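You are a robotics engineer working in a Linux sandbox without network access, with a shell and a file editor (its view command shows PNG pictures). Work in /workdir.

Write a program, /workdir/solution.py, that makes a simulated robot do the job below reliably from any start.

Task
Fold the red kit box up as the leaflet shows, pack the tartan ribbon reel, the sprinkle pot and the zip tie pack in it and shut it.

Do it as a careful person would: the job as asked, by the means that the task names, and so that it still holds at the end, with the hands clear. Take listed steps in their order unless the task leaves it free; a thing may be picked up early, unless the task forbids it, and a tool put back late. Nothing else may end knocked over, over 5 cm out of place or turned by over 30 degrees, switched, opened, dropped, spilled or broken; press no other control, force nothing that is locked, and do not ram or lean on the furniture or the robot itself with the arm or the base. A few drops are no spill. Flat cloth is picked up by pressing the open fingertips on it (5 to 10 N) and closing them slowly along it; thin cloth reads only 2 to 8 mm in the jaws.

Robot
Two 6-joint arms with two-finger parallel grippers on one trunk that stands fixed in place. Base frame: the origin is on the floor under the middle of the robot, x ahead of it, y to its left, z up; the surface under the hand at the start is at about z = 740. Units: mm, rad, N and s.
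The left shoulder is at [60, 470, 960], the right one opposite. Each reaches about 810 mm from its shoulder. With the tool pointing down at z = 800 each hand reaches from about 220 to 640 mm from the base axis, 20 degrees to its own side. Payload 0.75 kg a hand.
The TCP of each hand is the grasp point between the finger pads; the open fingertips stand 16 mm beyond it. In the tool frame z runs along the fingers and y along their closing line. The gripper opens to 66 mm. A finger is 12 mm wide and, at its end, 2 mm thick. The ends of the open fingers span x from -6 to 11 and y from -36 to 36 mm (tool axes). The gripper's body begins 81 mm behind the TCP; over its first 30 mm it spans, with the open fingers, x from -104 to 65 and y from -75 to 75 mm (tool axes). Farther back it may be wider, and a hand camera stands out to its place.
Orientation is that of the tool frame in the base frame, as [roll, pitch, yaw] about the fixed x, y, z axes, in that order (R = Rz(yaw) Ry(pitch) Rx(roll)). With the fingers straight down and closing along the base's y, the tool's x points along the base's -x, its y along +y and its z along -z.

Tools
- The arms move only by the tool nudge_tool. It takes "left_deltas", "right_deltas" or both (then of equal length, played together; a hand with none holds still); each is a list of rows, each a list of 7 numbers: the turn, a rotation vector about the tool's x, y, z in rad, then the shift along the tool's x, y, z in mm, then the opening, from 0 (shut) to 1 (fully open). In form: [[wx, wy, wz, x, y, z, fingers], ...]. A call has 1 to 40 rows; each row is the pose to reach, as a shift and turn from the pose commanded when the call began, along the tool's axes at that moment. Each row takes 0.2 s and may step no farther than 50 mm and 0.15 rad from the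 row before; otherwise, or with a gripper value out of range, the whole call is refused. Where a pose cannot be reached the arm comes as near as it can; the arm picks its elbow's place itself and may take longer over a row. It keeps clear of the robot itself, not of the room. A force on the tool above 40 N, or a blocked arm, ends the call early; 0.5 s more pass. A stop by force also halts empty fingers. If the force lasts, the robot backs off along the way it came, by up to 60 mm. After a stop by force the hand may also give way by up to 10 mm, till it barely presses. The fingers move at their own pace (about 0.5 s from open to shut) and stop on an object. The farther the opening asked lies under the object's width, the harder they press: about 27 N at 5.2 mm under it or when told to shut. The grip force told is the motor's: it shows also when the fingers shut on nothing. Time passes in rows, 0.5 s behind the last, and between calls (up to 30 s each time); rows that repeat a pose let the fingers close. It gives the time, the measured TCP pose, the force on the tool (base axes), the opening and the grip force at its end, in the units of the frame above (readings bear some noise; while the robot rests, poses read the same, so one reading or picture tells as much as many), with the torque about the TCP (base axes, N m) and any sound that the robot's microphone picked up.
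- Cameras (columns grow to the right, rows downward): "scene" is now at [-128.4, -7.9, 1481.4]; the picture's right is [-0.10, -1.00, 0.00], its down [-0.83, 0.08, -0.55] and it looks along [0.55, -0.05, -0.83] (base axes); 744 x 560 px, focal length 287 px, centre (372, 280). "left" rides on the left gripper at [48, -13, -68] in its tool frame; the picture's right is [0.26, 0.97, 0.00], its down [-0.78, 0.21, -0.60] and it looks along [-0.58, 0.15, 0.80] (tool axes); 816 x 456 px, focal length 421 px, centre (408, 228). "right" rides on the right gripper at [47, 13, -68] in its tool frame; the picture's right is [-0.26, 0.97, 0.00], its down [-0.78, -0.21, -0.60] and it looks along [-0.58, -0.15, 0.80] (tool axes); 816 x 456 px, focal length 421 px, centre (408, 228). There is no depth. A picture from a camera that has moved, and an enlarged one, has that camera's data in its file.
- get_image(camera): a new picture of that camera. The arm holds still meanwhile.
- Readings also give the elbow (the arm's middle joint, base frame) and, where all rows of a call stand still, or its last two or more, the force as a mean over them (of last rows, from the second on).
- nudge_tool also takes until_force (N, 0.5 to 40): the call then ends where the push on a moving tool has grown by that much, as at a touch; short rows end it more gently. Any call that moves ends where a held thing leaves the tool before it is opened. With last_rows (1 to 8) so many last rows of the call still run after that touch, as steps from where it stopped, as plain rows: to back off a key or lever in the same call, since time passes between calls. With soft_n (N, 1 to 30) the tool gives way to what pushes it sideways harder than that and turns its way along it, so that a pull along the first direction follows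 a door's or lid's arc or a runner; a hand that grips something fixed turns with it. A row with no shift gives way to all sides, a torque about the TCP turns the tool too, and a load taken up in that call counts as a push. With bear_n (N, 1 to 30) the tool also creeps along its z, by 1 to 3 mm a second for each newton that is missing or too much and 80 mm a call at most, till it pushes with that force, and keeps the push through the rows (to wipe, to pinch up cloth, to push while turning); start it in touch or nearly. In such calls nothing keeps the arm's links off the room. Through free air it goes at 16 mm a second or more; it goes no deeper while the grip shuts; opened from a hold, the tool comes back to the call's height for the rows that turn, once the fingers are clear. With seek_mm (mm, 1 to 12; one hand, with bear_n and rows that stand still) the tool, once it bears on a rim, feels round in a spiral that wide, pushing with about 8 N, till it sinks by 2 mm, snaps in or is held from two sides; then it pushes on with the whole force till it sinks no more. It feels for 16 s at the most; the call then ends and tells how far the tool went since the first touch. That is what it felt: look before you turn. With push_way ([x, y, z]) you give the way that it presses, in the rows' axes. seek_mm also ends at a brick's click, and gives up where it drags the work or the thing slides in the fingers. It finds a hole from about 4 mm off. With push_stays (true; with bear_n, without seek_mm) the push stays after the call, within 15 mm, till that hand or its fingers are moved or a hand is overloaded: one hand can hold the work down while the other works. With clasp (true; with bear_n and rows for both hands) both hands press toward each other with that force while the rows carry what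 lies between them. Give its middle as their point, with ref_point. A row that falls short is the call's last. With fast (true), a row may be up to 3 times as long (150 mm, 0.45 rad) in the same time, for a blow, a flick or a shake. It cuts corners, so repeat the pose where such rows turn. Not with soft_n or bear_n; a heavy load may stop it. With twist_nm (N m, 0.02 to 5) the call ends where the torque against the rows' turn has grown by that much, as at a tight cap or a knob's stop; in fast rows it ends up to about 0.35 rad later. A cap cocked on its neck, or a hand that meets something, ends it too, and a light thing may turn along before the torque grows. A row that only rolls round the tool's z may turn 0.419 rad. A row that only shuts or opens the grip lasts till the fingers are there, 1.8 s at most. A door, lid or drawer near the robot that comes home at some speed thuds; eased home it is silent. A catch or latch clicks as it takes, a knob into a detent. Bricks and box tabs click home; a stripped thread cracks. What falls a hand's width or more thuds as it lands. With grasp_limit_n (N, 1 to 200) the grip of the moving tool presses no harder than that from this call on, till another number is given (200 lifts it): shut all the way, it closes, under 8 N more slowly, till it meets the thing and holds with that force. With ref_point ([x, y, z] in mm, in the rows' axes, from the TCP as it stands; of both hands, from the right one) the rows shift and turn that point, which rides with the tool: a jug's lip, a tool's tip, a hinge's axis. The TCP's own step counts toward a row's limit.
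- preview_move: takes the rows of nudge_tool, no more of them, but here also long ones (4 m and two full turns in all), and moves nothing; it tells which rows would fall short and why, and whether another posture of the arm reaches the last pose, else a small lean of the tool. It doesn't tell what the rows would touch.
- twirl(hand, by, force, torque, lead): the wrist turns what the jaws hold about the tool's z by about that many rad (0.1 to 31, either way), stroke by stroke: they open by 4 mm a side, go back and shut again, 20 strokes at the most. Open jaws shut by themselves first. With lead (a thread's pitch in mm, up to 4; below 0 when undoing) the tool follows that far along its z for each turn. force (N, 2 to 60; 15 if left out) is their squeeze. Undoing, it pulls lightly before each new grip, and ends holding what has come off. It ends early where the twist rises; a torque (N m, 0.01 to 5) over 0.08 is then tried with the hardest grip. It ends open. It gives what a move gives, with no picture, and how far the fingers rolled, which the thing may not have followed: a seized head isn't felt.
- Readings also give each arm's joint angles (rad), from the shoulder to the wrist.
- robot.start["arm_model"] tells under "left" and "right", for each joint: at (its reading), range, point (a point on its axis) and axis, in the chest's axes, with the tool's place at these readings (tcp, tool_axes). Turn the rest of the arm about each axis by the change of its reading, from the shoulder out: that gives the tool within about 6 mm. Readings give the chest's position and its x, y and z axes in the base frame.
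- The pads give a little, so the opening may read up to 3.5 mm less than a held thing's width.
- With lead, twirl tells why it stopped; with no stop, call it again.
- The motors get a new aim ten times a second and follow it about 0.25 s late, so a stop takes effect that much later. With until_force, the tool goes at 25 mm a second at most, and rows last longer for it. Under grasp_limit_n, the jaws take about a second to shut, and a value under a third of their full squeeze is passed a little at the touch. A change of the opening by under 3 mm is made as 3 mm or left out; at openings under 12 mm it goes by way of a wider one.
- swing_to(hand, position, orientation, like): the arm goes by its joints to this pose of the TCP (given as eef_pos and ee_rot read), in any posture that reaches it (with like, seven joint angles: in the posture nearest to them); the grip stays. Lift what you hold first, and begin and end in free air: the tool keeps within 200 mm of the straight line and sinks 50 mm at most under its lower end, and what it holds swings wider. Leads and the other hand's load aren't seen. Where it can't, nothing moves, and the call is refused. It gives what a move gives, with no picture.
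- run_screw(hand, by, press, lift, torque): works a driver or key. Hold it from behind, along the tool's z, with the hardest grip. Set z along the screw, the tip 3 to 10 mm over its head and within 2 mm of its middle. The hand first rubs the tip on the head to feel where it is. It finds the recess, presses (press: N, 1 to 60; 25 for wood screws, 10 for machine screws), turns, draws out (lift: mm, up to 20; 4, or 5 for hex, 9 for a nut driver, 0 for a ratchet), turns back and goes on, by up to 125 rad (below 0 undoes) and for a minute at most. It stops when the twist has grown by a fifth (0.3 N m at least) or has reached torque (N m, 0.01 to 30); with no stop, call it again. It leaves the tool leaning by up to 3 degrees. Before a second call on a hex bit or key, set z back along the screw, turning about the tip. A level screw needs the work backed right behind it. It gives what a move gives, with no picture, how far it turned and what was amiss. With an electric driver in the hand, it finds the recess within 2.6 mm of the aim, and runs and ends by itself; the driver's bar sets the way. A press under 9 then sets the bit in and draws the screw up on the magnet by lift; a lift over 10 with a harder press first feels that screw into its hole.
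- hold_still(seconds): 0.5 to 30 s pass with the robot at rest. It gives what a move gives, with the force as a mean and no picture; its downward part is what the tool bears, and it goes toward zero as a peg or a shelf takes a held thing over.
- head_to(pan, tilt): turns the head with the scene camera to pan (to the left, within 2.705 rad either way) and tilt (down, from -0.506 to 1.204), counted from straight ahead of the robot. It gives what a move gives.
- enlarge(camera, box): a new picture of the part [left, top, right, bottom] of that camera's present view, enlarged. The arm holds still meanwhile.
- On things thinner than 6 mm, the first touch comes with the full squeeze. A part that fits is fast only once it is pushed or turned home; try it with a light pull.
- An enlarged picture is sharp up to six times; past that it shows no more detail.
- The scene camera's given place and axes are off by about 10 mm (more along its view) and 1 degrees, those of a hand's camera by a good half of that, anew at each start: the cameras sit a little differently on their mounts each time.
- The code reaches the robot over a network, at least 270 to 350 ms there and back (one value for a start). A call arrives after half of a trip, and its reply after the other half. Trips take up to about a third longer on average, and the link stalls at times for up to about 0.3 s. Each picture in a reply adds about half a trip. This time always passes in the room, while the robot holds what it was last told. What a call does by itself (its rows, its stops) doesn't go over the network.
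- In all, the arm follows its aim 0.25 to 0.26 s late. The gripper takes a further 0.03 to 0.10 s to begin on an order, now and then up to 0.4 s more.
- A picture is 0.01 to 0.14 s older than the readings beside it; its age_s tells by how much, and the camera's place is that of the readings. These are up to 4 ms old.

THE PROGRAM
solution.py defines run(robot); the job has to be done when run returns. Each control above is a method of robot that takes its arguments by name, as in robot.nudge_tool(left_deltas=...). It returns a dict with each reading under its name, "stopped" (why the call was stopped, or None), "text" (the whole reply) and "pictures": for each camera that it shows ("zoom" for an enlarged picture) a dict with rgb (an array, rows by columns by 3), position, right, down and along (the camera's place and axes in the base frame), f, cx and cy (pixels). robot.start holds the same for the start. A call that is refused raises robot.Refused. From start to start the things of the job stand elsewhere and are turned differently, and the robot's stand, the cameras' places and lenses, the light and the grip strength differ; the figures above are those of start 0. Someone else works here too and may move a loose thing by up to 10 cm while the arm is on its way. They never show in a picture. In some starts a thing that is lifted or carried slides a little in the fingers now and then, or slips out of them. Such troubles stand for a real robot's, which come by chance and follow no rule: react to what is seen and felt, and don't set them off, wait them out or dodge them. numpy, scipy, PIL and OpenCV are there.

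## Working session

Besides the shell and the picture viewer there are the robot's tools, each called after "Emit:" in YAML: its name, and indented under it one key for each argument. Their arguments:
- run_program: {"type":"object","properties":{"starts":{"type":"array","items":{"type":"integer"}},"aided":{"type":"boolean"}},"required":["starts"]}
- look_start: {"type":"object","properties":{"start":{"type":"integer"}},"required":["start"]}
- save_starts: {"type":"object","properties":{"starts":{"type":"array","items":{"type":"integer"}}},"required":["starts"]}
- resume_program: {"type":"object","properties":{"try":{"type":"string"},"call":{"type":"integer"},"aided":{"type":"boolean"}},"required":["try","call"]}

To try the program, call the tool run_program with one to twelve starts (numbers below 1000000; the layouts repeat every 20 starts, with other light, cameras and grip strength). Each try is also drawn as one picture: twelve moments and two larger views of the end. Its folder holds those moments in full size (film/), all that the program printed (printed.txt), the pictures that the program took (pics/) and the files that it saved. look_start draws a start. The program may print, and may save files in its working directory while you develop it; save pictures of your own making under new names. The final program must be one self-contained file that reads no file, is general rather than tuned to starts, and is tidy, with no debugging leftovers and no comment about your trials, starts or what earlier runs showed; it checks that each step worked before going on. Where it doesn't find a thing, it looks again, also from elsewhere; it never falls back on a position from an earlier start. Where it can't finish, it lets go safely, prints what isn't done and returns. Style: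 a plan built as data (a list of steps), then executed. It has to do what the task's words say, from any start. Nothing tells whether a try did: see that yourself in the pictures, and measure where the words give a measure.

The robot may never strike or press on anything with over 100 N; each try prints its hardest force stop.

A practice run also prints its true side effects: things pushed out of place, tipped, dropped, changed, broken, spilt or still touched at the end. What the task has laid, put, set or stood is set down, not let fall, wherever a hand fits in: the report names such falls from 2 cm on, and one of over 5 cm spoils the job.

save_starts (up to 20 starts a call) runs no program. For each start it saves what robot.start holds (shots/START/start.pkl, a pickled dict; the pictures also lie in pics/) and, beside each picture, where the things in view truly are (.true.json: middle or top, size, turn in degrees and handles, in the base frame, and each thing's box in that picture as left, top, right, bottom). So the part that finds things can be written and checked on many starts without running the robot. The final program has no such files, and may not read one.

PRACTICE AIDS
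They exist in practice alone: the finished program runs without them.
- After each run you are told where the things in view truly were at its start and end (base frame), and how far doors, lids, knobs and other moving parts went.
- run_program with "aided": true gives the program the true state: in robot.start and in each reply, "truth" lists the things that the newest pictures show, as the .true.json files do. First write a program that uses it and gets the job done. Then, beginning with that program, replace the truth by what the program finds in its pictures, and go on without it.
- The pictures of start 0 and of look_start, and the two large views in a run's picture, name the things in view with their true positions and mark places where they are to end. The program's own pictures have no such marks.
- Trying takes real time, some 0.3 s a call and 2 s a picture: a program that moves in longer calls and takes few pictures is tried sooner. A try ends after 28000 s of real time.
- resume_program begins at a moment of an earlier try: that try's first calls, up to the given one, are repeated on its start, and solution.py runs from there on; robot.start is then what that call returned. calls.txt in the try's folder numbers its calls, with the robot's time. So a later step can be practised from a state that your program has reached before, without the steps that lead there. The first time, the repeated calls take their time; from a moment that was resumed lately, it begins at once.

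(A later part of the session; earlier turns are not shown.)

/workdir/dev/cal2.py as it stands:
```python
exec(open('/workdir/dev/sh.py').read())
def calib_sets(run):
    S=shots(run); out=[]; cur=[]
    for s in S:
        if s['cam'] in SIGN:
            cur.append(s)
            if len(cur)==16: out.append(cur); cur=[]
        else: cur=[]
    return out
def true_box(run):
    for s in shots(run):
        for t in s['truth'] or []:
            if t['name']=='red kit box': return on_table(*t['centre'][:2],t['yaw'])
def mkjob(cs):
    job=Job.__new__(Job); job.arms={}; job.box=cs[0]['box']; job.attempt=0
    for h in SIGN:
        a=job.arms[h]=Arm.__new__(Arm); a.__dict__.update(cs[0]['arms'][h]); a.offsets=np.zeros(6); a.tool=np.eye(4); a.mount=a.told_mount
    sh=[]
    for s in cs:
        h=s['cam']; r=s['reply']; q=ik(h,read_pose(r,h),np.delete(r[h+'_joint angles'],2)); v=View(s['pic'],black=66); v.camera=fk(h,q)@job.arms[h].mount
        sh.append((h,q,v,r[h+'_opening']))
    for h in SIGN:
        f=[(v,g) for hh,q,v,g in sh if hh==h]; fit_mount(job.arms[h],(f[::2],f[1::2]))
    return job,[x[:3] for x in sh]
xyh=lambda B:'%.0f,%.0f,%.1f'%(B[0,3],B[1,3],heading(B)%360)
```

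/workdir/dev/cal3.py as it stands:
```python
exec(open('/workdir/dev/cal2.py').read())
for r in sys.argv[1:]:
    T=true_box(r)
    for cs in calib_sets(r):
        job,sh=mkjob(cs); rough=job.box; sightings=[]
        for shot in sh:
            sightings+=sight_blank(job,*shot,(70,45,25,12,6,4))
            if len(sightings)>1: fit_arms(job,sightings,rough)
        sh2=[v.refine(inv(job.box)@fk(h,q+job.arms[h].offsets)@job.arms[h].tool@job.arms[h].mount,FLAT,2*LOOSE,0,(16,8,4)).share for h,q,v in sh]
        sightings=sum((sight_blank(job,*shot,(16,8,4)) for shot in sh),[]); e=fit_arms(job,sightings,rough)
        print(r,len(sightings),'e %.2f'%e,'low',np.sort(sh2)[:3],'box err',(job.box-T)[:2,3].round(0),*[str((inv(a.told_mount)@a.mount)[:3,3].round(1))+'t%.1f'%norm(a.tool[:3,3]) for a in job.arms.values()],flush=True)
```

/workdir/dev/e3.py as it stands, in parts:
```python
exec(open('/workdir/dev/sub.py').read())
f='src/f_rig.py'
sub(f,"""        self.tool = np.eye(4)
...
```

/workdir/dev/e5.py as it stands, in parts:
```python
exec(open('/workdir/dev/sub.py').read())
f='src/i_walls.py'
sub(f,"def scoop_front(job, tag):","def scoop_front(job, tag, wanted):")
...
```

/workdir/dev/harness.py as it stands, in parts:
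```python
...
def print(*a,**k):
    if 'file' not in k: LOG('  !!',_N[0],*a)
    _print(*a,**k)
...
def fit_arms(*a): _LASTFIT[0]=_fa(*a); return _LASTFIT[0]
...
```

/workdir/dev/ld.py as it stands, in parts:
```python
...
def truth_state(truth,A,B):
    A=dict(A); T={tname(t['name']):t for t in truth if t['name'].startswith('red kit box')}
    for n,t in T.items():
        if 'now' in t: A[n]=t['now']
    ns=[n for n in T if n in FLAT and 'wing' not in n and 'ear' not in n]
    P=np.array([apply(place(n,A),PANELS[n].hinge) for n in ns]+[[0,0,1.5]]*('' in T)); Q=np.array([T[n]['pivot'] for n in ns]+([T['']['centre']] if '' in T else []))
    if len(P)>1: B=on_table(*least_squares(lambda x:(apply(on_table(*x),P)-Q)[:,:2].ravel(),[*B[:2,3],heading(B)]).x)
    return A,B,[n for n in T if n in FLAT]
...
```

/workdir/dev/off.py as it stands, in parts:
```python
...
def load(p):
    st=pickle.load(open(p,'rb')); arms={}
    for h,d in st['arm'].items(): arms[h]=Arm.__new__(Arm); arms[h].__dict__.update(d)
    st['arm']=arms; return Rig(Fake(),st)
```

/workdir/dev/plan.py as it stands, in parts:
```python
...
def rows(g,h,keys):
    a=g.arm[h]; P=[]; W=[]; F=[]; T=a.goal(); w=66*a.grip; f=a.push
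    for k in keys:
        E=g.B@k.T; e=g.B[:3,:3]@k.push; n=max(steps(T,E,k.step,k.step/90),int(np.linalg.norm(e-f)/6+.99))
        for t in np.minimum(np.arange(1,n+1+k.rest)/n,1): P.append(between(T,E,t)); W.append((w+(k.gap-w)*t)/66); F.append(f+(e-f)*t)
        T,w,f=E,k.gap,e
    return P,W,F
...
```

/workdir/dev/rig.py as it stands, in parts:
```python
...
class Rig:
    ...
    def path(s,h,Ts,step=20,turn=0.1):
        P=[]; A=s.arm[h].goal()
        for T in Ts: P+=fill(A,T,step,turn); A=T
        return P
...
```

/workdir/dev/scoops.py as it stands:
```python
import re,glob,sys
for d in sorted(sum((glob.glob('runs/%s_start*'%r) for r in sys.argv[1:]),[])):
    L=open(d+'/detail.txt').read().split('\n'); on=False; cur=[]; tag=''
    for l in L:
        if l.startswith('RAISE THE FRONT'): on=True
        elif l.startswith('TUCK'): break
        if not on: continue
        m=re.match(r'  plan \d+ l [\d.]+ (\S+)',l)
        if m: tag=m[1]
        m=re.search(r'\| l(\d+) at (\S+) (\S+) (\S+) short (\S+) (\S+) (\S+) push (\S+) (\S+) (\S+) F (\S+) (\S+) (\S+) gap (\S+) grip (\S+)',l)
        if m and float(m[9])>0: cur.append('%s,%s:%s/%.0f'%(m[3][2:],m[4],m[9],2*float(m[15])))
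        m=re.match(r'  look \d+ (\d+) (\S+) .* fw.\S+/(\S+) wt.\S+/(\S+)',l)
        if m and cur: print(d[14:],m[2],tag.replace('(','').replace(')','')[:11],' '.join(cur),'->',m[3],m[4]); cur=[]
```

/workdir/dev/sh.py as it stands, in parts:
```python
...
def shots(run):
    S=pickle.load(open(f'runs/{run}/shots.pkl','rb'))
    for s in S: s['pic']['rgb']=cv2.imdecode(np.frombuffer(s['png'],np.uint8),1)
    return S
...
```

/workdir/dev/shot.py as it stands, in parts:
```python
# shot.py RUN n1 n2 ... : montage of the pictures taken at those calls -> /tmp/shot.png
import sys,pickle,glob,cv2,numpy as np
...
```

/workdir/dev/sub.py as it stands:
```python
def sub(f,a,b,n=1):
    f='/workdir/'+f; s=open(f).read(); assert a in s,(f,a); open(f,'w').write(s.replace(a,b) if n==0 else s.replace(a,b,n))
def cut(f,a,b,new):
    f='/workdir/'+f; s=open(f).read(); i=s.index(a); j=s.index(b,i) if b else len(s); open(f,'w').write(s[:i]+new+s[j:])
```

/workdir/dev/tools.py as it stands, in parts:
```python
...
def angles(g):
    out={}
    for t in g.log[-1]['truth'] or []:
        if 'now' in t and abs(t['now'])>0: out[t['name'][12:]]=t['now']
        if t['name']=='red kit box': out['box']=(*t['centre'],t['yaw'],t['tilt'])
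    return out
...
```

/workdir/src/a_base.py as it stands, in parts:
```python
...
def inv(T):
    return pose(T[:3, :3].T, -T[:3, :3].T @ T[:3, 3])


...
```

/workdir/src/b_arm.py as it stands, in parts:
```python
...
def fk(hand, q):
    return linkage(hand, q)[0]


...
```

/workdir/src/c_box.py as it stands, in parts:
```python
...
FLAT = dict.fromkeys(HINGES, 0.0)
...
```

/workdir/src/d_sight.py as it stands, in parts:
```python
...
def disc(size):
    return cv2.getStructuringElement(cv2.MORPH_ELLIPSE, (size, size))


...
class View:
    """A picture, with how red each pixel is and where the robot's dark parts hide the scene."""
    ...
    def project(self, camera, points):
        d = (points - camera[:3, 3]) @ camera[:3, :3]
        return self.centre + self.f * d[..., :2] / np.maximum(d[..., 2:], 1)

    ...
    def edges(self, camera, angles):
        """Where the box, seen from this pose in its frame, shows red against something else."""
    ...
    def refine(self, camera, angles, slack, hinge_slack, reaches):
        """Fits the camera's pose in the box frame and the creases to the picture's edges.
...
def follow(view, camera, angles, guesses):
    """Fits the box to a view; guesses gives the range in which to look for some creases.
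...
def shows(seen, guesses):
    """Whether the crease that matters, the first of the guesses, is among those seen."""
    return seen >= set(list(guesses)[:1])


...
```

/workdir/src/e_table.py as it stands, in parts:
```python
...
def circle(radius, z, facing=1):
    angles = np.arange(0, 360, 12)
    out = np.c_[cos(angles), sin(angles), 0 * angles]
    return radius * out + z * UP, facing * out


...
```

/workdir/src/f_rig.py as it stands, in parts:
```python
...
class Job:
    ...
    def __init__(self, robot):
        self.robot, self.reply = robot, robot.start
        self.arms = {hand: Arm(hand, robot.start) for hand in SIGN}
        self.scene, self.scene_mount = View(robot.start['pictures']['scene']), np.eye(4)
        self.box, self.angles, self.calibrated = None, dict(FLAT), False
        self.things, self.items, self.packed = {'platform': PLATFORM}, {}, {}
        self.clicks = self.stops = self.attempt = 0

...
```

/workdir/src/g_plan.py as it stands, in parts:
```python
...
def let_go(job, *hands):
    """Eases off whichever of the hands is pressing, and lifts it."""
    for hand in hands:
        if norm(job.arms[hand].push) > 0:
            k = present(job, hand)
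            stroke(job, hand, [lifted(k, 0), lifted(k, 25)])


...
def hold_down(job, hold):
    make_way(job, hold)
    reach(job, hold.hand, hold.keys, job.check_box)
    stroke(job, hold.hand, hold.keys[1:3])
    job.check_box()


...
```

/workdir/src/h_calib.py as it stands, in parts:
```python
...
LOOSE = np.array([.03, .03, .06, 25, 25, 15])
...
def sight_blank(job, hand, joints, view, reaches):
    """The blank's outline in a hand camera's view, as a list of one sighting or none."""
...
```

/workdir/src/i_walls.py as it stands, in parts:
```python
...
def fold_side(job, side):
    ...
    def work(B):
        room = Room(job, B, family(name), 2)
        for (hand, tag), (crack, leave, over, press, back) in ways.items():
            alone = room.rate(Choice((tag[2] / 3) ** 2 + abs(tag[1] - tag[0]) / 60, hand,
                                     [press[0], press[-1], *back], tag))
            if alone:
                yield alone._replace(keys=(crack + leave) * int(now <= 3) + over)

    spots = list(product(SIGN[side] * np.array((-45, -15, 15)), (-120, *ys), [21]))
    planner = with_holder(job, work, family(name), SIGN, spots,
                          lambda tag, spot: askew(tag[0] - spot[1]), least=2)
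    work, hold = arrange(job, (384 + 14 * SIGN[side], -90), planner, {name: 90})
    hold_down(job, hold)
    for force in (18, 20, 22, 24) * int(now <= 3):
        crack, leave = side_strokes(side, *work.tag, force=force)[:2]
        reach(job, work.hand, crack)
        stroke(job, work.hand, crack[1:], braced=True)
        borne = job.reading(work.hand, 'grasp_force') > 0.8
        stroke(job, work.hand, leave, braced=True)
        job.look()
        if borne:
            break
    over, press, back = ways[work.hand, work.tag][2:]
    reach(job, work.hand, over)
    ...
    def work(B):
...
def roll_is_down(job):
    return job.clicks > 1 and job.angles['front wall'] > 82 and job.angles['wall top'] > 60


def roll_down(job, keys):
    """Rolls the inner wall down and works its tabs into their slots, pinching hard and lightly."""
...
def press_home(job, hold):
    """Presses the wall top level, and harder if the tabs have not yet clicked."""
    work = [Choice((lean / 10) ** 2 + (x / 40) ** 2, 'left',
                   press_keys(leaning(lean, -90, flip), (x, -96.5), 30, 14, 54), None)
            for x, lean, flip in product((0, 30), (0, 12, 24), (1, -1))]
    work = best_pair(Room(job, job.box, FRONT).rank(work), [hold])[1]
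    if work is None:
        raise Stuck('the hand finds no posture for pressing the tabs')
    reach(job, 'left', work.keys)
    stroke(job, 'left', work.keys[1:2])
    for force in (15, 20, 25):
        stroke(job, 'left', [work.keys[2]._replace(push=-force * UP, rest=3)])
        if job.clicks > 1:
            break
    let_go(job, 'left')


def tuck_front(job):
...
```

```bash
cd /workdir && cat > /tmp/c.py <<'E'
exec(open('/workdir/dev/cal2.py').read())
cs=calib_sets('107_start130')[0]
job,sh=mkjob(cs); rough=job.box; sightings=[]
for shot in sh:
    sightings+=sight_blank(job,*shot,(70,45,25,12,6,4))
    if len(sightings)>1: fit_arms(job,sightings,rough)
ims=[]
for (h,q,v),s in zip(sh,cs):
    cam=inv(job.box)@fk(h,q+job.arms[h].offsets)@job.arms[h].tool@job.arms[h].mount
    f=v.refine(cam,FLAT,2*LOOSE,0,(16,8,4)); print(h,s['n'],'%.2f'%f.share,end='; ')
    im=np.uint8(s['pic']['rgb'])[:,:,::-1].copy()
    e=v.edges(cam,FLAT)
    for p in v.project(cam,e.point): cv2.circle(im,tuple(map(int,p)),2,(0,255,255),-1)
    cv2.putText(im,'%s %.2f'%(h,f.share),(5,30),0,1,(0,255,0),2); ims.append((f.share,cv2.resize(im,(612,342))))
ims=[i for _,i in sorted(ims,key=lambda t:t[0])[:4]]
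cv2.imwrite('/tmp/shot.png',np.vstack([np.hstack(ims[:2]),np.hstack(ims[2:])]))
E
python3 /tmp/c.py; cat src/d_sight.py
```

```text
right 9 1.00; right 12 0.91; right 15 1.00; right 18 0.99; right 21 1.00; right 24 0.88; right 27 0.97; right 30 1.00; left 34 0.99; left 37 0.20; left 40 0.99; left 43 0.69; left 46 0.55; left 49 0.97; left 52 0.78; left 55 0.82; # ---------------------------------------------------------------------------- seeing the box

RIMS = rim_samples(5.0)
BORDERS = {name: np.linspace(c, np.roll(c, -1, 0), 10, axis=1).reshape(-1, 3)
           for name, c in CORNERS.items()}
Edges = namedtuple('Edges', 'panel point pixel normal tan mask')
Fit = namedtuple('Fit', 'camera angles seen share score')


def camera_pose(picture):
    axes = np.array([picture['right'], picture['down'], picture['along']]).T
    return pose(Rotation.from_matrix(axes).as_matrix(), picture['position'])


def sample(image, pixels):
    at = (pixels - 0.5).astype(np.float32)
    return cv2.remap(image, at[..., 0], at[..., 1], cv2.INTER_LINEAR,
                     borderMode=cv2.BORDER_REPLICATE)


def disc(size):
    return cv2.getStructuringElement(cv2.MORPH_ELLIPSE, (size, size))


def peaks(strength, good, reach):
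    """For each row, the offset from its middle of the best good peak, and whether it has one."""
    offsets = np.arange(strength.shape[1]) - strength.shape[1] // 2
    merit = np.where(good, strength / (1 + (2 * offsets / reach) ** 2), 0)[:, 1:-1]
    merit *= (strength[:, 1:-1] >= strength[:, :-2]) & (strength[:, 1:-1] >= strength[:, 2:])
    rows, k = np.arange(len(merit)), merit.argmax(1) + 1
    a, b, c = (strength[rows, k + d] for d in (-1, 0, 1))
    return offsets[k] + np.clip((a - c) / np.minimum(a - 2 * b + c, -1e-6) / 2, -1, 1), \
        merit[rows, k - 1] > 0


class View:
    """A picture, with how red each pixel is and where the robot's dark parts hide the scene."""

    def __init__(self, picture, black=0):
        self.f, self.centre = picture['f'], np.array([picture['cx'], picture['cy']])
        self.camera = camera_pose(picture)
        self.rgb = cv2.GaussianBlur(picture['rgb'].astype(np.float32), (0, 0), 0.7)
        self.size = np.array(self.rgb.shape[1::-1])
        red, green, _ = cv2.split(self.rgb)
        self.chroma = red - green
        glare = 1 + 0.6 * np.clip((red - 215) / 40, 0, 1)
        self.red = np.minimum(glare * self.chroma / (red + green + 20), 0.42)
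        grey = (self.red < 0.24) & (self.red > -0.1)
        dark = self.rgb.max(2) < np.where(grey, np.where(self.near_platform(), 120, 80), black)
        dark = cv2.morphologyEx(np.uint8(dark), cv2.MORPH_OPEN, disc(7))
        self.hidden = np.float32(cv2.dilate(dark, disc(9)))
        self.card = np.clip((self.red - 0.26) / 0.08, -1, 1) * (1 - self.hidden)

    def project(self, camera, points):
        d = (points - camera[:3, 3]) @ camera[:3, :3]
        return self.centre + self.f * d[..., :2] / np.maximum(d[..., 2:], 1)

    def cast(self, camera, pixels, z):
        """Where the rays through pixels meet the level z."""
        d = (np.asarray(pixels, float) - self.centre) / self.f @ camera[:3, :2].T + camera[:3, 2]
        return camera[:3, 3] + d * (z - camera[2, 3]) / d[..., 2:]

    def near_platform(self):
        """Which pixels may show the robot's own platform."""
        pixels, eye = np.indices(self.size).T, self.camera[:3, 3]
        hits = np.array([self.cast(self.camera, pixels, z[2]) for z in PLATFORM[1:]])
        ahead = (hits - eye) @ self.camera[:3, 2] > 0
        return (ahead & (hits[..., 0] < PLATFORM.high[0] + 20)).any(0)

    def inside(self, pixels, border=3):
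        return ((pixels > border) & (pixels < self.size - border)).all(-1)

    def edges(self, camera, angles):
        """Where the box, seen from this pose in its frame, shows red against something else."""
        F, eye = places(angles), camera[:3, 3]
        eyes = np.einsum('kji,kj->ki', F[:, :3, :3], eye - F[:, :3, 3])
        face = np.where(eyes[:, 2] > CARD / 2, CARD, 0)
        mask = np.zeros(self.size[::-1], np.uint8)
        for name, T, z in zip(NAMES, F, face):
            border = apply(T, BORDERS[name] + z * UP)
            border = border[(border - eye) @ camera[:3, 2] > 10]
            if len(border):
                cv2.fillPoly(mask, [np.int32((self.project(camera, border) - 0.5) * 8)], 1, shift=3)

        k, point, way, cut = RIMS
        out = np.cross(way, UP)
        near, far = point + face[k, None] * UP, point + (CARD - face[k, None]) * UP
        local = np.array([near, far, near + way, near + out])
        world = np.einsum('nij,mnj->mni', F[k, :3, :3], local) + F[k, :3, 3]
        at, behind, ahead, beside = self.project(camera, world)
        rays = (world[0] - eye) @ F[:, :3, :3]
        hit = (CARD / 2 - eyes[:, 2:]) / (rays[..., 2] + 1e-9)
        spots = eyes[:, None, :2] + hit[..., None] * rays[..., :2]
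        within = (spots @ HULLS[:, :, :2].transpose(0, 2, 1) + HULLS[:, None, :, 2] < 1).all(2)
        within &= (hit > 0) & (hit < 1 - 2 / norm(world[0] - eye))
        within[k, np.arange(len(k))] = False
        seen = ~within.any(0) & self.inside(at) & ((world[0] - eye) @ camera[:3, 2] > 30)

        normal = unit((ahead - at)[:, ::-1] * (1, -1))
        band = cut & (((eyes[k] - near) * out).sum(1) > 0)
        normal *= np.sign(((beside - at + band[:, None] * (behind - at)) * normal).sum(1))[:, None]
        width = band * ((behind - at) * normal).sum(1)
        band &= (width > 1.2) & ((world[3] - world[0])[:, 2] > 0.45)
        blurred = np.where(band | (width <= 0), 0, 1.5 / np.maximum(width, 2.5))[:, None]
        near, at = near + blurred * (far - near), at + blurred * (behind - at)

        def covered(pixels):
            column, row = np.clip(pixels, 0, self.size - 1).astype(int).T
            return mask[row, column] > 0

        first = seen & covered(at - 2.5 * normal) & (band | ~covered(at + 2.5 * normal))
        second = seen & band & covered(behind + 2.5 * normal)
        return Edges(np.r_[k[first], k[second]], np.r_[near[first], far[second]],
                     np.r_[at[first], behind[second]], np.r_[normal[first], -normal[second]],
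                     np.r_[band[first], band[second]], mask)

    def profiles(self, edges, reach):
        """Across each edge: how sharply red falls off, where that can be card, and if in sight."""
        offsets = np.arange(-reach - 3, reach + 3.5)
        pixels = edges.pixel[:, None] + offsets[:, None] * edges.normal[:, None]
        red, hidden = sample(self.red, pixels), sample(self.hidden, pixels)[:, 2:-2] > 0.5
        hidden |= ~self.inside(pixels[:, 2:-2])
        level = np.where(edges.tan[:, None], red, sample(self.chroma, pixels))
        fall, inner = level[:, 1:-3] - level[:, 3:-1], level[:, :-4]
        outer = np.minimum(level[:, 3:-1], level[:, 4:]) / np.where(edges.tan, .72, .55)[:, None]
        good = (red[:, :-4] > 0.28) & (fall > inner / 8) & (outer < inner) & ~hidden
        return fall, good, ~hidden[:, reach + 1]

    def match(self, edges, reach):
        """The edges that have a partner in the picture, moved to the partner's pixel."""
        if not len(edges.panel):
            return edges
        offset, found = peaks(*self.profiles(edges, reach)[:2], reach)
        edges = edges._replace(pixel=edges.pixel + offset[:, None] * edges.normal)
        return Edges(*(column[found] for column in edges[:-1]), edges.mask)

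    def judge(self, camera, angles, reach=2):
        """How well a guess explains the picture, and the share of its edges that are there."""
        edges = self.edges(camera, angles)
        if not len(edges.panel):
            return -np.inf, 0
        _, good, shown = self.profiles(edges, reach)
        found = (good[:, 1:-1].any(1) & shown).sum()
        area = cv2.mean(self.card, edges.mask)[0] * cv2.countNonZero(edges.mask)
        scale = self.f / norm(camera[:3, 3])
        return found - 0.45 * shown.sum() + area / (60 * scale ** 2), found / max(shown.sum(), 40)

    def refine(self, camera, angles, slack, hinge_slack, reaches):
        """Fits the camera's pose in the box frame and the creases to the picture's edges.

        slack says how far the box may turn (rad) and shift, hinge_slack how far a crease may.
        """
        prior = np.r_[slack, np.radians(np.ones(len(HINGES)) * hinge_slack) + 1e-6]
        total, doubt, angles = np.zeros(len(prior)), prior, dict(angles)
        for reach in reaches:
            found = self.match(self.edges(camera, angles), reach)
            if len(found.panel) < 12:
                break
            F = places(angles)
            P = np.einsum('nij,nj->ni', F[found.panel, :3, :3], found.point) + F[found.panel, :3, 3]
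            d = (P - camera[:3, 3]) @ camera[:3, :3]
            slope = np.c_[found.normal, -(found.normal * d[:, :2]).sum(1) / d[:, 2]]
            slope = self.f * slope / d[:, 2:] @ camera[:3, :3].T
            J = [np.cross(P, slope), slope]
            for j, name in enumerate(HINGES):
                lever = P - apply(F[j + 1], PANELS[name].hinge)
                axis = F[j + 1, :3, :3] @ cross(PANELS[name].way, UP)
                J.append((np.cross(lever, slope) @ axis * CARRIED[found.panel, j])[:, None])
            J = np.hstack(J) * prior
            error = ((found.pixel - self.project(camera, P)) * found.normal).sum(1)
            step = np.zeros(len(prior))
            for width in np.geomspace(reach, max(reach / 5, 0.7), 6):
                weighted = J.T / (1 + ((error - J @ step) / width) ** 2) ** 2 / (2 * width) ** 2
                covariance = np.linalg.inv(weighted @ J + np.eye(len(prior)))
                step = covariance @ (weighted @ error - total)
            total, doubt = total + step, np.sqrt(np.diag(covariance)) * prior
            camera = inv(twist(step[:6] * prior[:6])) @ camera
            for name, change in zip(HINGES, np.degrees(step[6:] * prior[6:])):
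                angles[name] += change
        score, share = self.judge(camera, angles)
        edges = self.edges(camera, angles)
        support = CARRIED[self.match(edges, 2).panel].sum(0) / (CARRIED[edges.panel].sum(0) + 4)
        seen = {name for name, d, s in zip(HINGES, np.degrees(doubt[6:]), support)
                if d < 3 and s > 0.35}
        return Fit(camera, angles, seen, share, score)


SLIDING = np.array([.001, .001, .05, 12, 12, .3])
PLAN_X, PLAN_Y = np.mgrid[40:860:5.0, -880:640:5.0]


def plan_view(view, image):
    """An image laid out on the table's plane, on the grid PLAN_X, PLAN_Y."""
    pixels = view.project(view.camera, np.dstack([PLAN_X, PLAN_Y, np.full_like(PLAN_X, TABLE)]))
    return sample(image, pixels) * view.inside(pixels)


def follow(view, camera, angles, guesses):
    """Fits the box to a view; guesses gives the range in which to look for some creases.

    If the first of these isn't found, they are gone through again, and then from their lowest.
    """
    def scan(start):
        fit = view.refine(camera, start, SLIDING, 0.7, (24, 12, 6, 3))
        for name, (low, high) in guesses.items():
            step = 1.2 if name in BACK[:2] else 3
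            tries = [{**fit.angles, name: a} for a in np.arange(low, high + step, step)]
            best = max(tries, key=lambda guess: view.judge(fit.camera, guess, 3)[0])
            fit = view.refine(fit.camera, best, SLIDING, slack, (8, 4))
        return view.refine(fit.camera, fit.angles, SLIDING, slack, (6, 3, 3))

    slack = np.array([15 if name in guesses else 0.7 for name in HINGES])
    found = scan({**angles, **{name: (low + high) / 2 for name, (low, high) in guesses.items()
                               if not low - 10 < angles[name] < high + 10}})
    for start in (found.angles, {name: span[0] for name, span in guesses.items()}):
        if not shows(found.seen, guesses):
            found = max(found, scan({**angles, **start}), key=lambda fit: fit.score)
    return found


def shows(seen, guesses):
    """Whether the crease that matters, the first of the guesses, is among those seen."""
    return seen >= set(list(guesses)[:1])


def search(view, angles, near, yaws):
    """The likeliest places of the box on the whole table; near is where it last was."""
    seen, found = np.float32(plan_view(view, view.card)), []
    for yaw in yaws:
        B, shape = on_table(*near, yaw), np.zeros((181, 181), np.uint8)
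        for name, F in zip(NAMES, places(angles)):
            pixels = view.project(view.camera, apply(B @ F, CORNERS[name]))
            cells = (view.cast(view.camera, pixels, TABLE)[:, :2] - near) / 5 + 90
            cv2.fillPoly(shape, [np.int32(cells[:, ::-1] * 8)], 1, shift=3)
        template = np.float32(shape * 2.0 - cv2.dilate(shape, disc(7)))
        scores = cv2.matchTemplate(np.pad(seen, 90), template, cv2.TM_CCORR)
        cell = np.unravel_index(scores.argmax(), scores.shape)
        found.append((scores[cell], PLAN_X[cell], PLAN_Y[cell], yaw))
    return [on_table(*spot[1:]) for spot in sorted(found, reverse=True)[:3]]
```

View /tmp/shot.png

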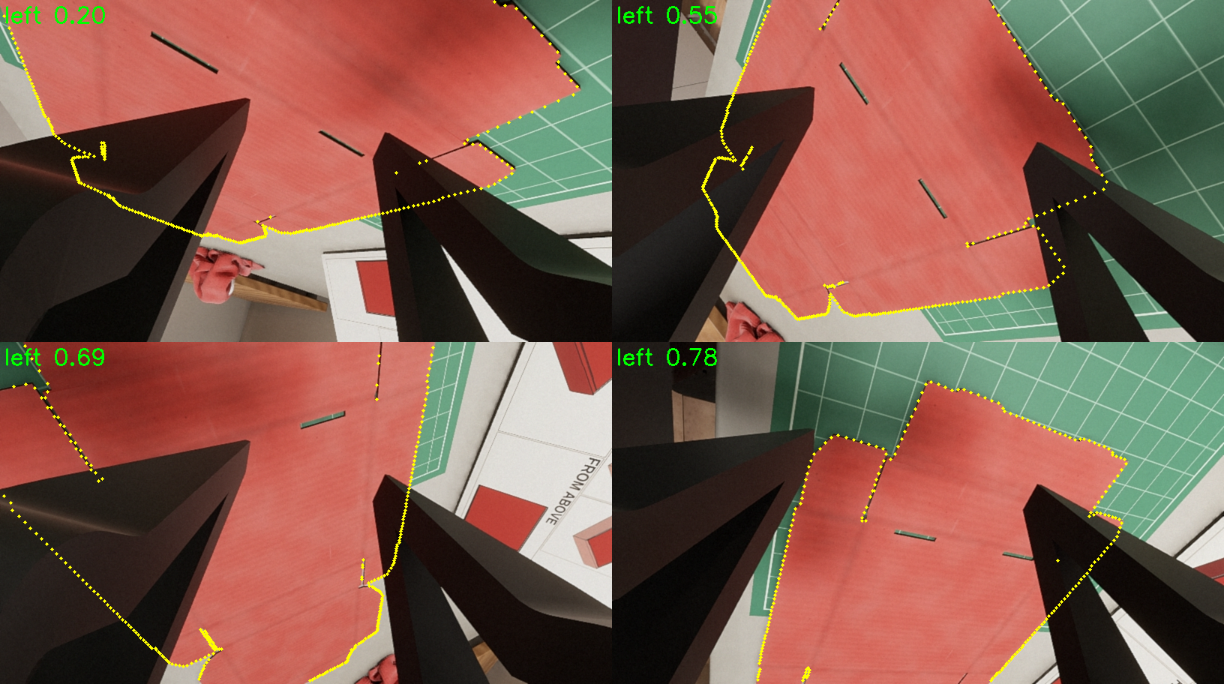

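```bash
cd /workdir && cat dev/sh.py | cut -c1-200; cat > /tmp/c.py <<'E'
exec(open('/workdir/dev/cal2.py').read())
import glob,os
seen=set(); rows=[]
for d in sorted(glob.glob('/workdir/runs/*_start*'))[::-1]:
    r=os.path.basename(d); st=r.split('start')[1]
    if st in seen or int(r[:3])<73 or not os.path.exists(d+'/state_0.pkl'): continue
    try: S=shots(r)
    except Exception as e: continue
    seen.add(st); o=[]
    for cam in ('scene','right','left'):
        ss=[s for s in S if s['cam']==cam and (s['zoom'] or cam!='scene')][:(1 if cam=='scene' else 8)]
        vals=[]
        for s in ss:
            rgb=cv2.GaussianBlur(s['pic']['rgb'].astype(np.float32),(0,0),0.7); R,G,B=cv2.split(rgb)
            red=(1+0.6*np.clip((R-215)/40,0,1))*(R-G)/(R+G+20)
            m=cv2.erode(np.uint8((red>0.15)&(np.abs(G-B)<0.25*(R-G)+6)&(R>90)),disc(9))>0
            vals.append(np.c_[red[m],R[m]][::7])
        v=np.concatenate(vals); o.append((np.percentile(v[:,0],5),np.median(v[:,0]),np.median(v[:,1])))
    rows.append((st,o))
for k,c in enumerate(('scene','right','left')):
    a=sorted((o[k][1],o[k][0],o[k][2],st) for st,o in rows)
    print(c,len(a),' '.join('%s:%.2f/%.2f/%d'%(s,m,p,R) for m,p,R,s in a[:7]),'... med %.2f max %.2f'%(a[len(a)//2][0],a[-1][0]))
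E
python3 /tmp/c.py
```

```text
exec(open('/workdir/dev/ld.py').read())
def shots(run):
    S=pickle.load(open(f'runs/{run}/shots.pkl','rb'))
    for s in S: s['pic']['rgb']=cv2.imdecode(np.frombuffer(s['png'],np.uint8),1)
    return S
def view_of(s):
    if s['cam']=='scene': v=View(s['pic']); v.camera=v.camera@s['mount']
    else:
        h=s['cam']; v=View(s['pic'],black=66); a=s['arms'][h]; r=s['reply']; q=ik(h,read_pose(r,h),np.delete(r[h+'_joint angles'],2)); v.camera=fk(h,q+a['offsets'])@a['tool']@a['mount']
    return v
scene 38 130:0.38/0.35/186 135:0.39/0.36/195 105:0.39/0.36/158 127:0.39/0.36/178 132:0.40/0.36/197 120:0.40/0.37/208 48:0.40/0.37/196 ... med 0.43 max 0.54
right 38 108:0.37/0.32/225 135:0.38/0.30/206 104:0.38/0.33/185 127:0.38/0.33/207 24:0.38/0.34/192 125:0.39/0.35/194 133:0.40/0.35/180 ... med 0.42 max 0.46
left 38 48:0.34/0.28/212 130:0.34/0.28/209 106:0.36/0.29/208 135:0.36/0.31/185 104:0.37/0.33/189 105:0.37/0.33/174 112:0.38/0.34/203 ... med 0.41 max 0.52
```

```bash
cd /workdir && ls -t dev/*.py | head -30 | tr '\n' ' '; grep -l "follow(" dev/*.py | tr '\n' ' '; cat src/e_table.py; cat dev/ld.py
```

```text
dev/x_lowlid.py dev/shot.py dev/e5.py dev/harness.py dev/x_scoop.py dev/scoops.py dev/dry2.py dev/e4.py dev/st.py dev/e3.py dev/x_sync.py dev/v20.py dev/e2.py dev/e1.py dev/x_raw.py dev/x_tuck3.py dev/x_tuck2.py dev/x_press.py dev/mkstate.py dev/x_front.py dev/x_relook.py dev/why.py dev/arr_dbg.py dev/x_tuckdbg.py dev/zipdbg.py dev/near.py dev/x_plat.py dev/sides.py dev/cal3.py dev/cal2.py dev/e2.py dev/v1.py dev/v20.py # ---------------------------------------------------------------------------- seeing the table
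# A mark is an outline on a thing inside of which a tint is stronger than outside. Where
# the outline faces the camera it lies lower by its drop; where not, it counts by its back.

Block = namedtuple('Block', 'pose low high')
Mark = namedtuple('Mark', 'tint rim out drop back', defaults=(0, 1))
Shape = namedtuple('Shape', 'block marks')
TINTS = {'light': lambda r, g, b: np.log(np.minimum(np.minimum(r, g), b) + 10) / 0.12,
         'dark': lambda r, g, b: -np.log(np.maximum(np.maximum(r, g), b) + 10) / 0.5,
         'yellow': lambda r, g, b: np.maximum(np.minimum(r, g) - b, 0) / (r + g + b + 30) / 0.1,
         'blue': lambda r, g, b: np.maximum(b - np.maximum(r, 0.8 * g), 0) / (r + g + b + 30) / 0.08}


def circle(radius, z, facing=1):
    angles = np.arange(0, 360, 12)
    out = np.c_[cos(angles), sin(angles), 0 * angles]
    return radius * out + z * UP, facing * out


def oblong(tint, placed, low, high, drop=0):
    """A block whose top face shows as a rectangle of this tint."""
    t = np.linspace(0.08, 0.92, 10)
    rim = np.r_[np.c_[t, 0 * t], np.c_[t, 0 * t + 1], np.c_[0 * t, t], np.c_[0 * t + 1, t]]
    rim = low + np.c_[rim, np.ones(len(rim))] * np.subtract(high, low)
    out = np.repeat([-Y, Y, -X, X], len(t), 0)
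    return Shape(Block(placed, low, high), [Mark(tint, rim, out, drop)])


def cylinder(radius, height, *marks):
    return Shape(Block(SUPPORTED, (-radius, -radius, 0), (radius, radius, height)), marks)


SUPPORTED = pose(np.eye(3), 3.5 * UP)
PLATFORM = Block(np.eye(4), (-400, -700, 765), (182, 700, 836))
LEAFLET = oblong('light', pose(turn(Y, 27 - 90), NOTHING), (0, -210, -70), (297, 210, 0))
TRAY = oblong('light', np.eye(4), (-140, -80, -60), (140, 80, 12))
ITEMS = {
    'tartan ribbon reel': cylinder(28, 25, Mark('light', *circle(28, 25), 1, 0.05),
                                   Mark('dark', *circle(28, 1), 0, 0.001)),
    'sprinkle pot': cylinder(25, 26, Mark('blue', *circle(25, 26), 7),
                             Mark('blue', *circle(19, 26, -1))),
    'zip tie pack': oblong('yellow', SUPPORTED, (-55, -18, 0), (55, 18, 20), 20)}


def spot_shape(view, shape, spans, widths):
    """Where, among the spans of x, y and yaw, a shape fits a view best: its block and a merit."""
    tints = {mark.tint: TINTS[mark.tint](*cv2.split(view.rgb)) for mark in shape.marks}
    for width in widths:
        places = np.array(list(product(*spans[:2], [0])))
        found = []
        for yaw in spans[2]:
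            T, merit = on_table(0, 0, yaw) @ shape.block.pose, 0
            eye = apply(inv(T), view.camera[:3, 3] - places.mean(0))
            for tint, rim, out, drop, back in shape.marks:
                facing = (unit(eye - rim) * out).sum(1) > 0.1
                rim, weight = rim - np.outer(facing, drop * UP), np.where(facing, 1, back)
                points = apply(T, [rim - width * out, rim + width * out])
                inner, outer = view.project(view.camera, points[:, None] + places[:, None])
                step = np.clip(sample(tints[tint], inner) - sample(tints[tint], outer), -0.4, 1)
                merit += step * view.inside(inner) @ weight / weight.sum() / len(shape.marks)
            found.append((merit.max(), *places[merit.argmax(), :2], yaw))
        merit, *best = max(found)
        spans = [middle + np.arange(-4, 5) * np.ptp(span[:2]) / 3 if len(span) > 1 else span
                 for middle, span in zip(best, spans)]
    return shape.block._replace(pose=on_table(*best) @ shape.block.pose), merit


def red_heaps(view, B):
    """Blocks for the large red things that lie beside the flat blank."""
    blank = np.zeros(PLAN_X.shape, np.uint8)
    cells = (box_points(B, FLAT)[:, 1::-1] - (PLAN_Y[0, 0], PLAN_X[0, 0])) / 5
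    cv2.fillConvexPoly(blank, cv2.convexHull(np.int32(cells)), 1)
    red = np.uint8((plan_view(view, view.card) > 0.3) & (cv2.dilate(blank, disc(9)) == 0))
    count, labels = cv2.connectedComponents(cv2.morphologyEx(red, cv2.MORPH_CLOSE, disc(7)))
    heaps = [np.c_[PLAN_X[labels == k], PLAN_Y[labels == k]] for k in range(1, count)]
    return [Block(np.eye(4), (*heap.min(0), TABLE - 60), (*heap.max(0), TABLE + 60))
            for heap in heaps if len(heap) > 300]
import os,glob,pickle,time,sys,json
os.chdir('/workdir')
for _f in sorted(glob.glob('src/[a-y]_*.py')): exec(compile(open(_f).read(),_f,'exec'))
np.set_printoptions(suppress=True,linewidth=200,precision=2)
sys.path.insert(0,'dev')
from mont import montage
def tname(n): return n[12:].replace('lid flap','flap').replace('lid wing','wing')
def ab(n): return ''.join(w[0] for w in n.split())
def truth_state(truth,A,B):
    A=dict(A); T={tname(t['name']):t for t in truth if t['name'].startswith('red kit box')}
    for n,t in T.items():
        if 'now' in t: A[n]=t['now']
    ns=[n for n in T if n in FLAT and 'wing' not in n and 'ear' not in n]
    P=np.array([apply(place(n,A),PANELS[n].hinge) for n in ns]+[[0,0,1.5]]*('' in T)); Q=np.array([T[n]['pivot'] for n in ns]+([T['']['centre']] if '' in T else []))
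    if len(P)>1: B=on_table(*least_squares(lambda x:(apply(on_table(*x),P)-Q)[:,:2].ravel(),[*B[:2,3],heading(B)]).x)
    return A,B,[n for n in T if n in FLAT]
def draw(v,camera,A,reach=3):
    im=np.uint8(v.rgb).copy(); im[v.hidden>0,2]+=60; e=v.edges(camera,A); _,good,shown=v.profiles(e,reach)
    for p,g,s in zip(e.pixel,good.any(1),shown): cv2.circle(im,(int(p[0]),int(p[1])),1,(0,255,0) if g else (255,255,0) if s else (0,128,255),-1)
    return im
```

```bash
cd /workdir && cat dev/v20.py | cut -c1-220; cat > /tmp/e1.py <<'E'
import sys; sys.path.insert(0,'dev')
from sub import *
sub('src/d_sight.py','''        red, green, _ = cv2.split(self.rgb)
        self.chroma = red - green
        glare = 1 + 0.6 * np.clip((red - 215) / 40, 0, 1)
        self.red = np.minimum(glare * self.chroma / (red + green + 20), 0.42)
''','''        red, green, blue = cv2.split(self.rgb)
        self.chroma = red - green
        glare = 1 + 0.6 * np.clip((red - 215) / 40, 0, 1)
        redness = glare * self.chroma / (red + green + 20)
        usual = np.append(redness[(redness > 0.2) & (np.abs(green - blue) < self.chroma / 4)], 1)
        self.red = np.minimum(redness / np.clip(np.median(usual) / 0.41, 0.7, 1), 0.42)
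''')
sub('src/d_sight.py','''    """A picture, with how red each pixel is and where the robot's dark parts hide the scene."""
''','''    """A picture, with how red each pixel is and where the robot's dark parts hide the scene.

    Where a camera shows the card pale, the redness is raised to make up for that.
    """
''')
E
python3 /tmp/e1.py; ls -d runs/*_start48 runs/*_start106 runs/*_start108 | tr '\n' ' '; python3 dev/cal3.py 107_start130 074_start48 089_start106 107_start135 107_start138 2>&1 | tail -9
```

```text
exec(open('/workdir/dev/ld.py').read())
import glob
n=0
for run in sorted(glob.glob('runs/0[789]*_start*'))+sorted(glob.glob('runs/1*_start*')):
    try: S=pickle.load(open(run+'/shots.pkl','rb'))
    except Exception: continue
    for s in S:
        g=s.get('guesses')
        if not g or g.get('lid')!=(0,98) or not s['truth'] or s['n'] in (461,465,475,489,493,511,515): continue
        pic=dict(s['pic'],rgb=cv2.imdecode(np.frombuffer(s['png'],np.uint8),1)); v=View(pic); v.camera=v.camera@s['mount']
        A,B,_=truth_state(s['truth'],s['angles'],s['box'])
        cam=inv(s['box'])@v.camera
        out=[]
        for start in ({'back wall':90,'lid':92,'flap':86},{'back wall':30,'lid':20,'flap':50}):
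            f=max((follow(v,cam,{**s['angles'],**start},gs) for gs in ({'lid': (55, 98), 'back wall': (78, 95), 'flap': (0, 95)},{'lid': (0, 66), 'back wall': (15, 74), 'flap': (0, 95)})),key=lambda f:f.score)
            out.append('%3.0f %3.0f %3.0f sh %.2f sc %4.0f %s'%(*[f.angles[k] for k in BACK],f.share,f.score,''.join(k[0] for k in BACK if k in f.seen)))
        print(run[5:],s['n'],'true %3.0f %3.0f %3.0f'%tuple(A[k] for k in BACK),'|',' | '.join(out))
runs/074_start48 runs/075_start48 runs/076_start48 runs/089_start106 runs/089_start108 runs/099_start108 107_start130 16 e 0.66 low [0.88 0.91 0.97] box err [-3.  4.] [-2.9  1.3  3. ]t0.9 [ 1.5 -4.8  4.5]t1.1
107_start130 16 e 0.71 low [0.92 0.96 0.96] box err [-3.  4.] [-2.9  1.3  3. ]t1.5 [ 1.4 -4.8  4.4]t1.7
107_start130 16 e 0.69 low [0.85 0.92 0.93] box err [-3.  4.] [-2.9  1.3  3. ]t1.0 [ 1.5 -4.8  4.4]t0.8
074_start48 16 e 0.62 low [0.93 0.95 0.96] box err [-4. -2.] [-6.5  4.1  2.5]t1.7 [ 2.1 -0.8  5.2]t0.8
074_start48 16 e 0.65 low [0.83 0.9  0.93] box err [-3. -2.] [-6.4  4.1  2.4]t1.5 [ 2.1 -0.9  5.2]t1.1
089_start106 16 e 0.53 low [0.85 0.95 0.96] box err [7. 3.] [ 2.6  3.8 -9.3]t1.3 [ 2.2  2.3 -4. ]t1.7
107_start135 16 e 0.79 low [0.92 0.95 0.95] box err [2. 3.] [ 2.4 -0.2 -4.7]t1.5 [-2.   6.3  1. ]t1.2
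107_start138 16 e 0.60 low [0.96 0.96 0.97] box err [5. 4.] [2.1 1.  7.1]t1.9 [-1.3 -4.7 -6.1]t1.3
```

```bash
cd /workdir && cat > dev/relook.py <<'E'
# relook.py SRCDIR RUN... : refit every recorded look that had guesses; crease errors against the truth
import sys,glob,os,pickle
os.chdir('/workdir'); exec(open('dev/ld.py').read())
for f in sorted(glob.glob(sys.argv[1]+'/[a-y]_*.py')): exec(open(f).read())
for run in sys.argv[2:]:
    S=pickle.load(open(f'runs/{run}/shots.pkl','rb')); A=dict(FLAT); errs=[]; unseen=0; shares=[]
    for s in S:
        if not s['truth'] or s['box'] is None: continue
        A,B,_=truth_state(s['truth'],A,s['box']); g=s.get('guesses')
        if not g or not s['zoom']: continue
        v=View(dict(s['pic'],rgb=cv2.imdecode(np.frombuffer(s['png'],np.uint8),1))); v.camera=v.camera@s['mount']
        f=follow(v,inv(s['box'])@v.camera,s['angles'],g); shares.append(f.share); unseen+=not shows(f.seen,g)
        errs+=[abs(f.angles[n]-A[n]) for n in g if n in f.seen]
    print(run,len(shares),'unseen',unseen,'share %.3f'%np.mean(shares),'n',len(errs),'err mean %.2f'%np.mean(errs),np.sort(errs)[-4:].round(0))
E
(python3 dev/relook.py dev/keep/src_107 107_start130 107_start135 107_start132 102_start127 > /tmp/a.txt 2>&1 &  python3 dev/relook.py src 107_start130 107_start135 107_start132 102_start127 > /tmp/b.txt 2>&1; wait); cat /tmp/a.txt /tmp/b.txt
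cat > /tmp/e1.py <<'E'
import sys; sys.path.insert(0,'dev')
from sub import *
sub('src/i_walls.py','''    return job.clicks > 1 and job.angles['front wall'] > 82 and job.angles['wall top'] > 60
''','''    return (job.clicks > 1 and job.levelled and job.angles['front wall'] > 82
            and job.angles['wall top'] > 60)
''')
sub('src/i_walls.py','''            break
    let_go(job, 'left')
''','''            break
    job.levelled = True
    let_go(job, 'left')
''')
sub('src/i_walls.py','''    hold_down(job, hold)
    roll_down(job, work.keys)
    press_home(job, hold)''','''    hold_down(job, hold)
    if job.clicks < 2 or job.levelled:
        roll_down(job, work.keys)
    press_home(job, hold)''')
sub('src/f_rig.py',"        self.box, self.angles, self.calibrated = None, dict(FLAT), False\n","        self.box, self.angles = None, dict(FLAT)\n        self.calibrated = self.levelled = False\n")
E
python3 /tmp/e1.py; awk '/^TUCK/{on=1} /^LIFT/{on=0} on' runs/107_start132/detail.txt | cut -c1-210 | sed -n '22,30p;40,62p'
```

```text
107_start130 24 unseen 1 share 0.960 n 52 err mean 3.05 [ 8. 13. 21. 31.]
107_start135 21 unseen 2 share 0.934 n 46 err mean 2.58 [ 7.  8. 17. 23.]
107_start132 20 unseen 0 share 0.951 n 45 err mean 3.33 [ 4. 13. 24. 54.]
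102_start127 19 unseen 3 share 0.967 n 36 err mean 1.00 [2. 2. 2. 2.]
107_start130 24 unseen 1 share 0.961 n 52 err mean 3.04 [ 8. 13. 21. 31.]
107_start135 21 unseen 2 share 0.936 n 46 err mean 2.58 [ 7.  8. 17. 23.]
107_start132 20 unseen 0 share 0.951 n 45 err mean 3.32 [ 4. 13. 24. 54.]
102_start127 19 unseen 3 share 0.967 n 36 err mean 1.00 [2. 2. 2. 2.]
279 nudg t733 | l20 at 23 -89 3 short -3 -3 3 push 0 0 0 F -10 26 -3 gap 26 grip 11.5 | r0 at 20 63 3 short -2 -2 1 push 0 0 -15 F -2 -1 22 gap 60 grip 0.0
280 nudg t736 | l13 at 23 -98 4 short -3 -0 -3 push 0 0 -17 F 7 -12 20 gap 8 grip 25.8 | r0 at 20 63 3 short -2 -2 1 push 0 0 -15 F -3 -1 18 gap 60 grip 0.1
281 nudg t739 | l10 at 23 -98 3 short -3 -0 -2 push 0 0 -10 F 7 -11 15 gap 9 grip 6.0 | r0 at 20 63 3 short -2 -3 1 push 0 0 -15 F -2 -0 22 gap 60 grip 0.0
282 nudg t742 | l9 at 23 -98 3 short -3 -0 -2 push 0 0 -10 F -1 4 17 gap 8 grip 31.9 | r0 at 20 63 3 short -2 -3 1 push 0 0 -15 F -1 0 21 gap 60 grip 0.0
283 nudg t745 | l9 at 23 -98 3 short -3 -0 -2 push 0 0 -10 F -1 3 16 gap 9 grip 6.6 | r0 at 20 63 3 short -2 -3 1 push 0 0 -15 F -2 -0 21 gap 60 grip 0.0
284 nudg t747 | l9 at 23 -98 3 short -3 -0 -2 push 0 0 -10 F 5 -10 14 gap 9 grip 3.8 | r0 at 20 63 3 short -2 -3 1 push 0 0 -15 F -1 -0 21 gap 60 grip 0.0
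   # 285 a hand was blocked stopped in row 3 (right hand): the force on the tool passed its limit at 40 N (the readings are from after the stop); the commanded pose is now the measured one [('l', [23.0, -98.0, 
  !! 285 Trying to tuck the inner wall in: a hand was blocked.
286 nudg t751 | l9 at 23 -99 48 short 0 -1 3 push 0 0 0 F 2 -3 -6 gap 66 grip 0.2
  look 296 330 -125 180.4 err -5.9 -1.0 0.2 fw=87/90 wt?4/80 iw?0/100
TUCK THE INNER WALL IN try 1 call 296 t 771
  plan 296 l 3.6 0 r 2.8 (20,65) cpu 0.1
297 nudg t782 | r40 at -25 121 82 short 41 -59 -27 push 0 0 0 F -1 0 4 gap 60 grip 0.1
298 nudg t784 | r7 at 16 64 53 short -0 -1 2 push 0 0 0 F -1 -1 5 gap 60 grip 0.0
  look 299 330 -125 180.4 err -5.7 -0.7 0.2 wt=4/80 iw=0/100
300 nudg t786 | r2 at 18 63 23 short -2 -0 0 push 0 0 0 F -1 -1 5 gap 60 grip 0.1
301 nudg t788 | r7 at 18 64 3 short -3 -1 1 push 0 0 -15 F -1 -4 18 gap 60 grip 0.5
  look 302 330 -125 180.4 err -5.8 -0.6 0.2 wt=4/80 iw=0/100
303 nudg t793 | l16 at -1 -142 94 short 1 0 1 push 0 0 0 F 6 -8 3 gap 52 grip 0.0 | r0 at 18 64 3 short -3 -1 1 push 0 0 -15 F -1 -3 20 gap 60 grip 0.1
304 nudg t802 | l40 at -0 -92 8 short 0 -1 -2 push 0 0 0 F -10 20 -5 gap 25 grip 0.1 | r0 at 18 64 3 short -3 -1 1 push 0 0 -15 F -1 -2 20 gap 60 grip 0.5
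   # 305 ['heard: click, click']
305 nudg t805 | l13 at 1 -98 6 short -1 -0 -5 push 0 0 -17 F 6 -13 22 gap 8 grip 31.7 | r0 at 19 64 3 short -3 -1 1 push 0 0 -15 F -3 -3 17 gap 60 grip 0.3
306 nudg t808 | l10 at 1 -97 12 short -1 -1 -2 push 0 0 0 F 2 -3 -4 gap 60 grip 0.0 | r0 at 19 64 3 short -3 -1 1 push 0 0 -15 F -2 -3 19 gap 60 grip 0.0
307 nudg t810 | l6 at 1 -97 77 short -1 -1 -1 push 0 0 0 F 2 -2 -6 gap 60 grip 0.0 | r0 at 19 64 3 short -3 -1 1 push 0 0 -15 F -1 -3 18 gap 60 grip 0.0
  look 308 329 -125 180.9 err -5.8 -1.1 0.3 
309 nudg t815 | l17 at 0 -96 75 short -0 -1 -2 push 0 0 0 F -10 19 -1 gap 30 grip 0.0 | r0 at 19 64 3 short -3 -1 1 push 0 0 -15 F -2 -2 20 gap 60 grip 0.0
310 nudg t817 | l3 at 1 -96 55 short -1 -1 0 push 0 0 0 F -3 4 4 gap 30 grip 0.1 | r0 at 19 64 3 short -3 -1 1 push 0 0 -15 F -1 -2 18 gap 60 grip 0.3
311 nudg t819 | l6 at 1 -95 54 short -1 -1 0 push 0 0 -15 F -3 6 18 gap 30 grip 0.9 | r0 at 19 64 3 short -3 -1 1 push 0 0 -15 F -1 -3 18 gap 60 grip 0.0
312 nudg t821 | l6 at 2 -96 81 short -2 -1 -2 push 0 0 0 F 0 -3 -6 gap 30 grip 0.1 | r0 at 19 64 3 short -3 -1 2 push 0 0 -15 F -1 -2 20 gap 60 grip 0.3
  look 313 329 -125 180.8 err -5.7 -0.8 0.2 fw=88/89 wt?84/89 iw?96/90
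```

```bash
cd /workdir && for s in 130 131 132 133 134 135 136 137 138; do echo -n "$s: "; grep -E "try [1-9]" runs/107_start$s/log.txt | cut -d' ' -f1-6 | sed 's/ call.*//; s/ try.*//' | tr '\n' ';' ; echo; done; python3 dev/scoops.py 107_start13{0,1,2,3,4,5,6,7,8,9} | tail -12 | cut -c1-200; python3 - <<'E'
import re,glob,collections
c=collections.defaultdict(list)
for f in sorted(glob.glob('/workdir/runs/107_start*/log.txt')):
    step=''
    for l in open(f):
        if l[0].isupper(): step=l.split(' try')[0]
        if l.startswith('  look'):
            for n,a,b in re.findall(r' (\w+)=(-?\d+)/(-?\d+)',l):
                if abs(int(a)-int(b))>8: c[(step[:26],n)].append('%s/%s'%(a,b))
for k,v in c.items(): print(k,len(v),sorted(set(v))[:6])
E
```

```text
130: FIND THE BLANK;FIND THE BLANK;FOLD THE RIGHT SIDE;RAISE THE FRONT WALL;LIFT THE LID OFF THE TABLE;PACK THE SPRINKLE POT;
131: LIFT THE LID OFF THE TABLE;LIFT THE LID OFF THE TABLE;
132: FOLD THE RIGHT SIDE;TUCK THE INNER WALL IN;LIFT THE LID OFF THE TABLE;
133: FOLD THE RIGHT SIDE;LIFT THE LID OFF THE TABLE;
134: FOLD THE RIGHT SIDE;
135: FOLD THE RIGHT SIDE;LIFT THE LID OFF THE TABLE;
136: FOLD THE RIGHT SIDE;LIFT THE LID OFF THE TABLE;
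137: FOLD THE RIGHT SIDE;LIFT THE LID OFF THE TABLE;LIFT THE LID OFF THE TABLE;LIFT THE LID OFF THE TABLE;LIFT THE LID OFF THE TABLE;
138: FOLD THE RIGHT SIDE;LIFT THE LID OFF THE TABLE;LIFT THE LID OFF THE TABLE;
('FOLD THE RIGHT SIDE', 'rs') 7 ['0/9', '57/87', '57/88']
('RAISE THE BACK WALL', 'l') 9 ['15/28', '16/29', '17/30', '18/30', '18/33', '18/34']
('FOLD THE RIGHT WING', 'l') 16 ['15/28', '16/29', '17/30', '18/30', '18/33', '18/34']
('TUCK THE INNER WALL IN', 'wt') 2 ['4/80']
('TUCK THE INNER WALL IN', 'iw') 2 ['0/100']
('FOLD THE LEFT WING', 'f') 1 ['7/-3']
('FOLD THE FLAP', 'f') 1 ['7/-3']
```

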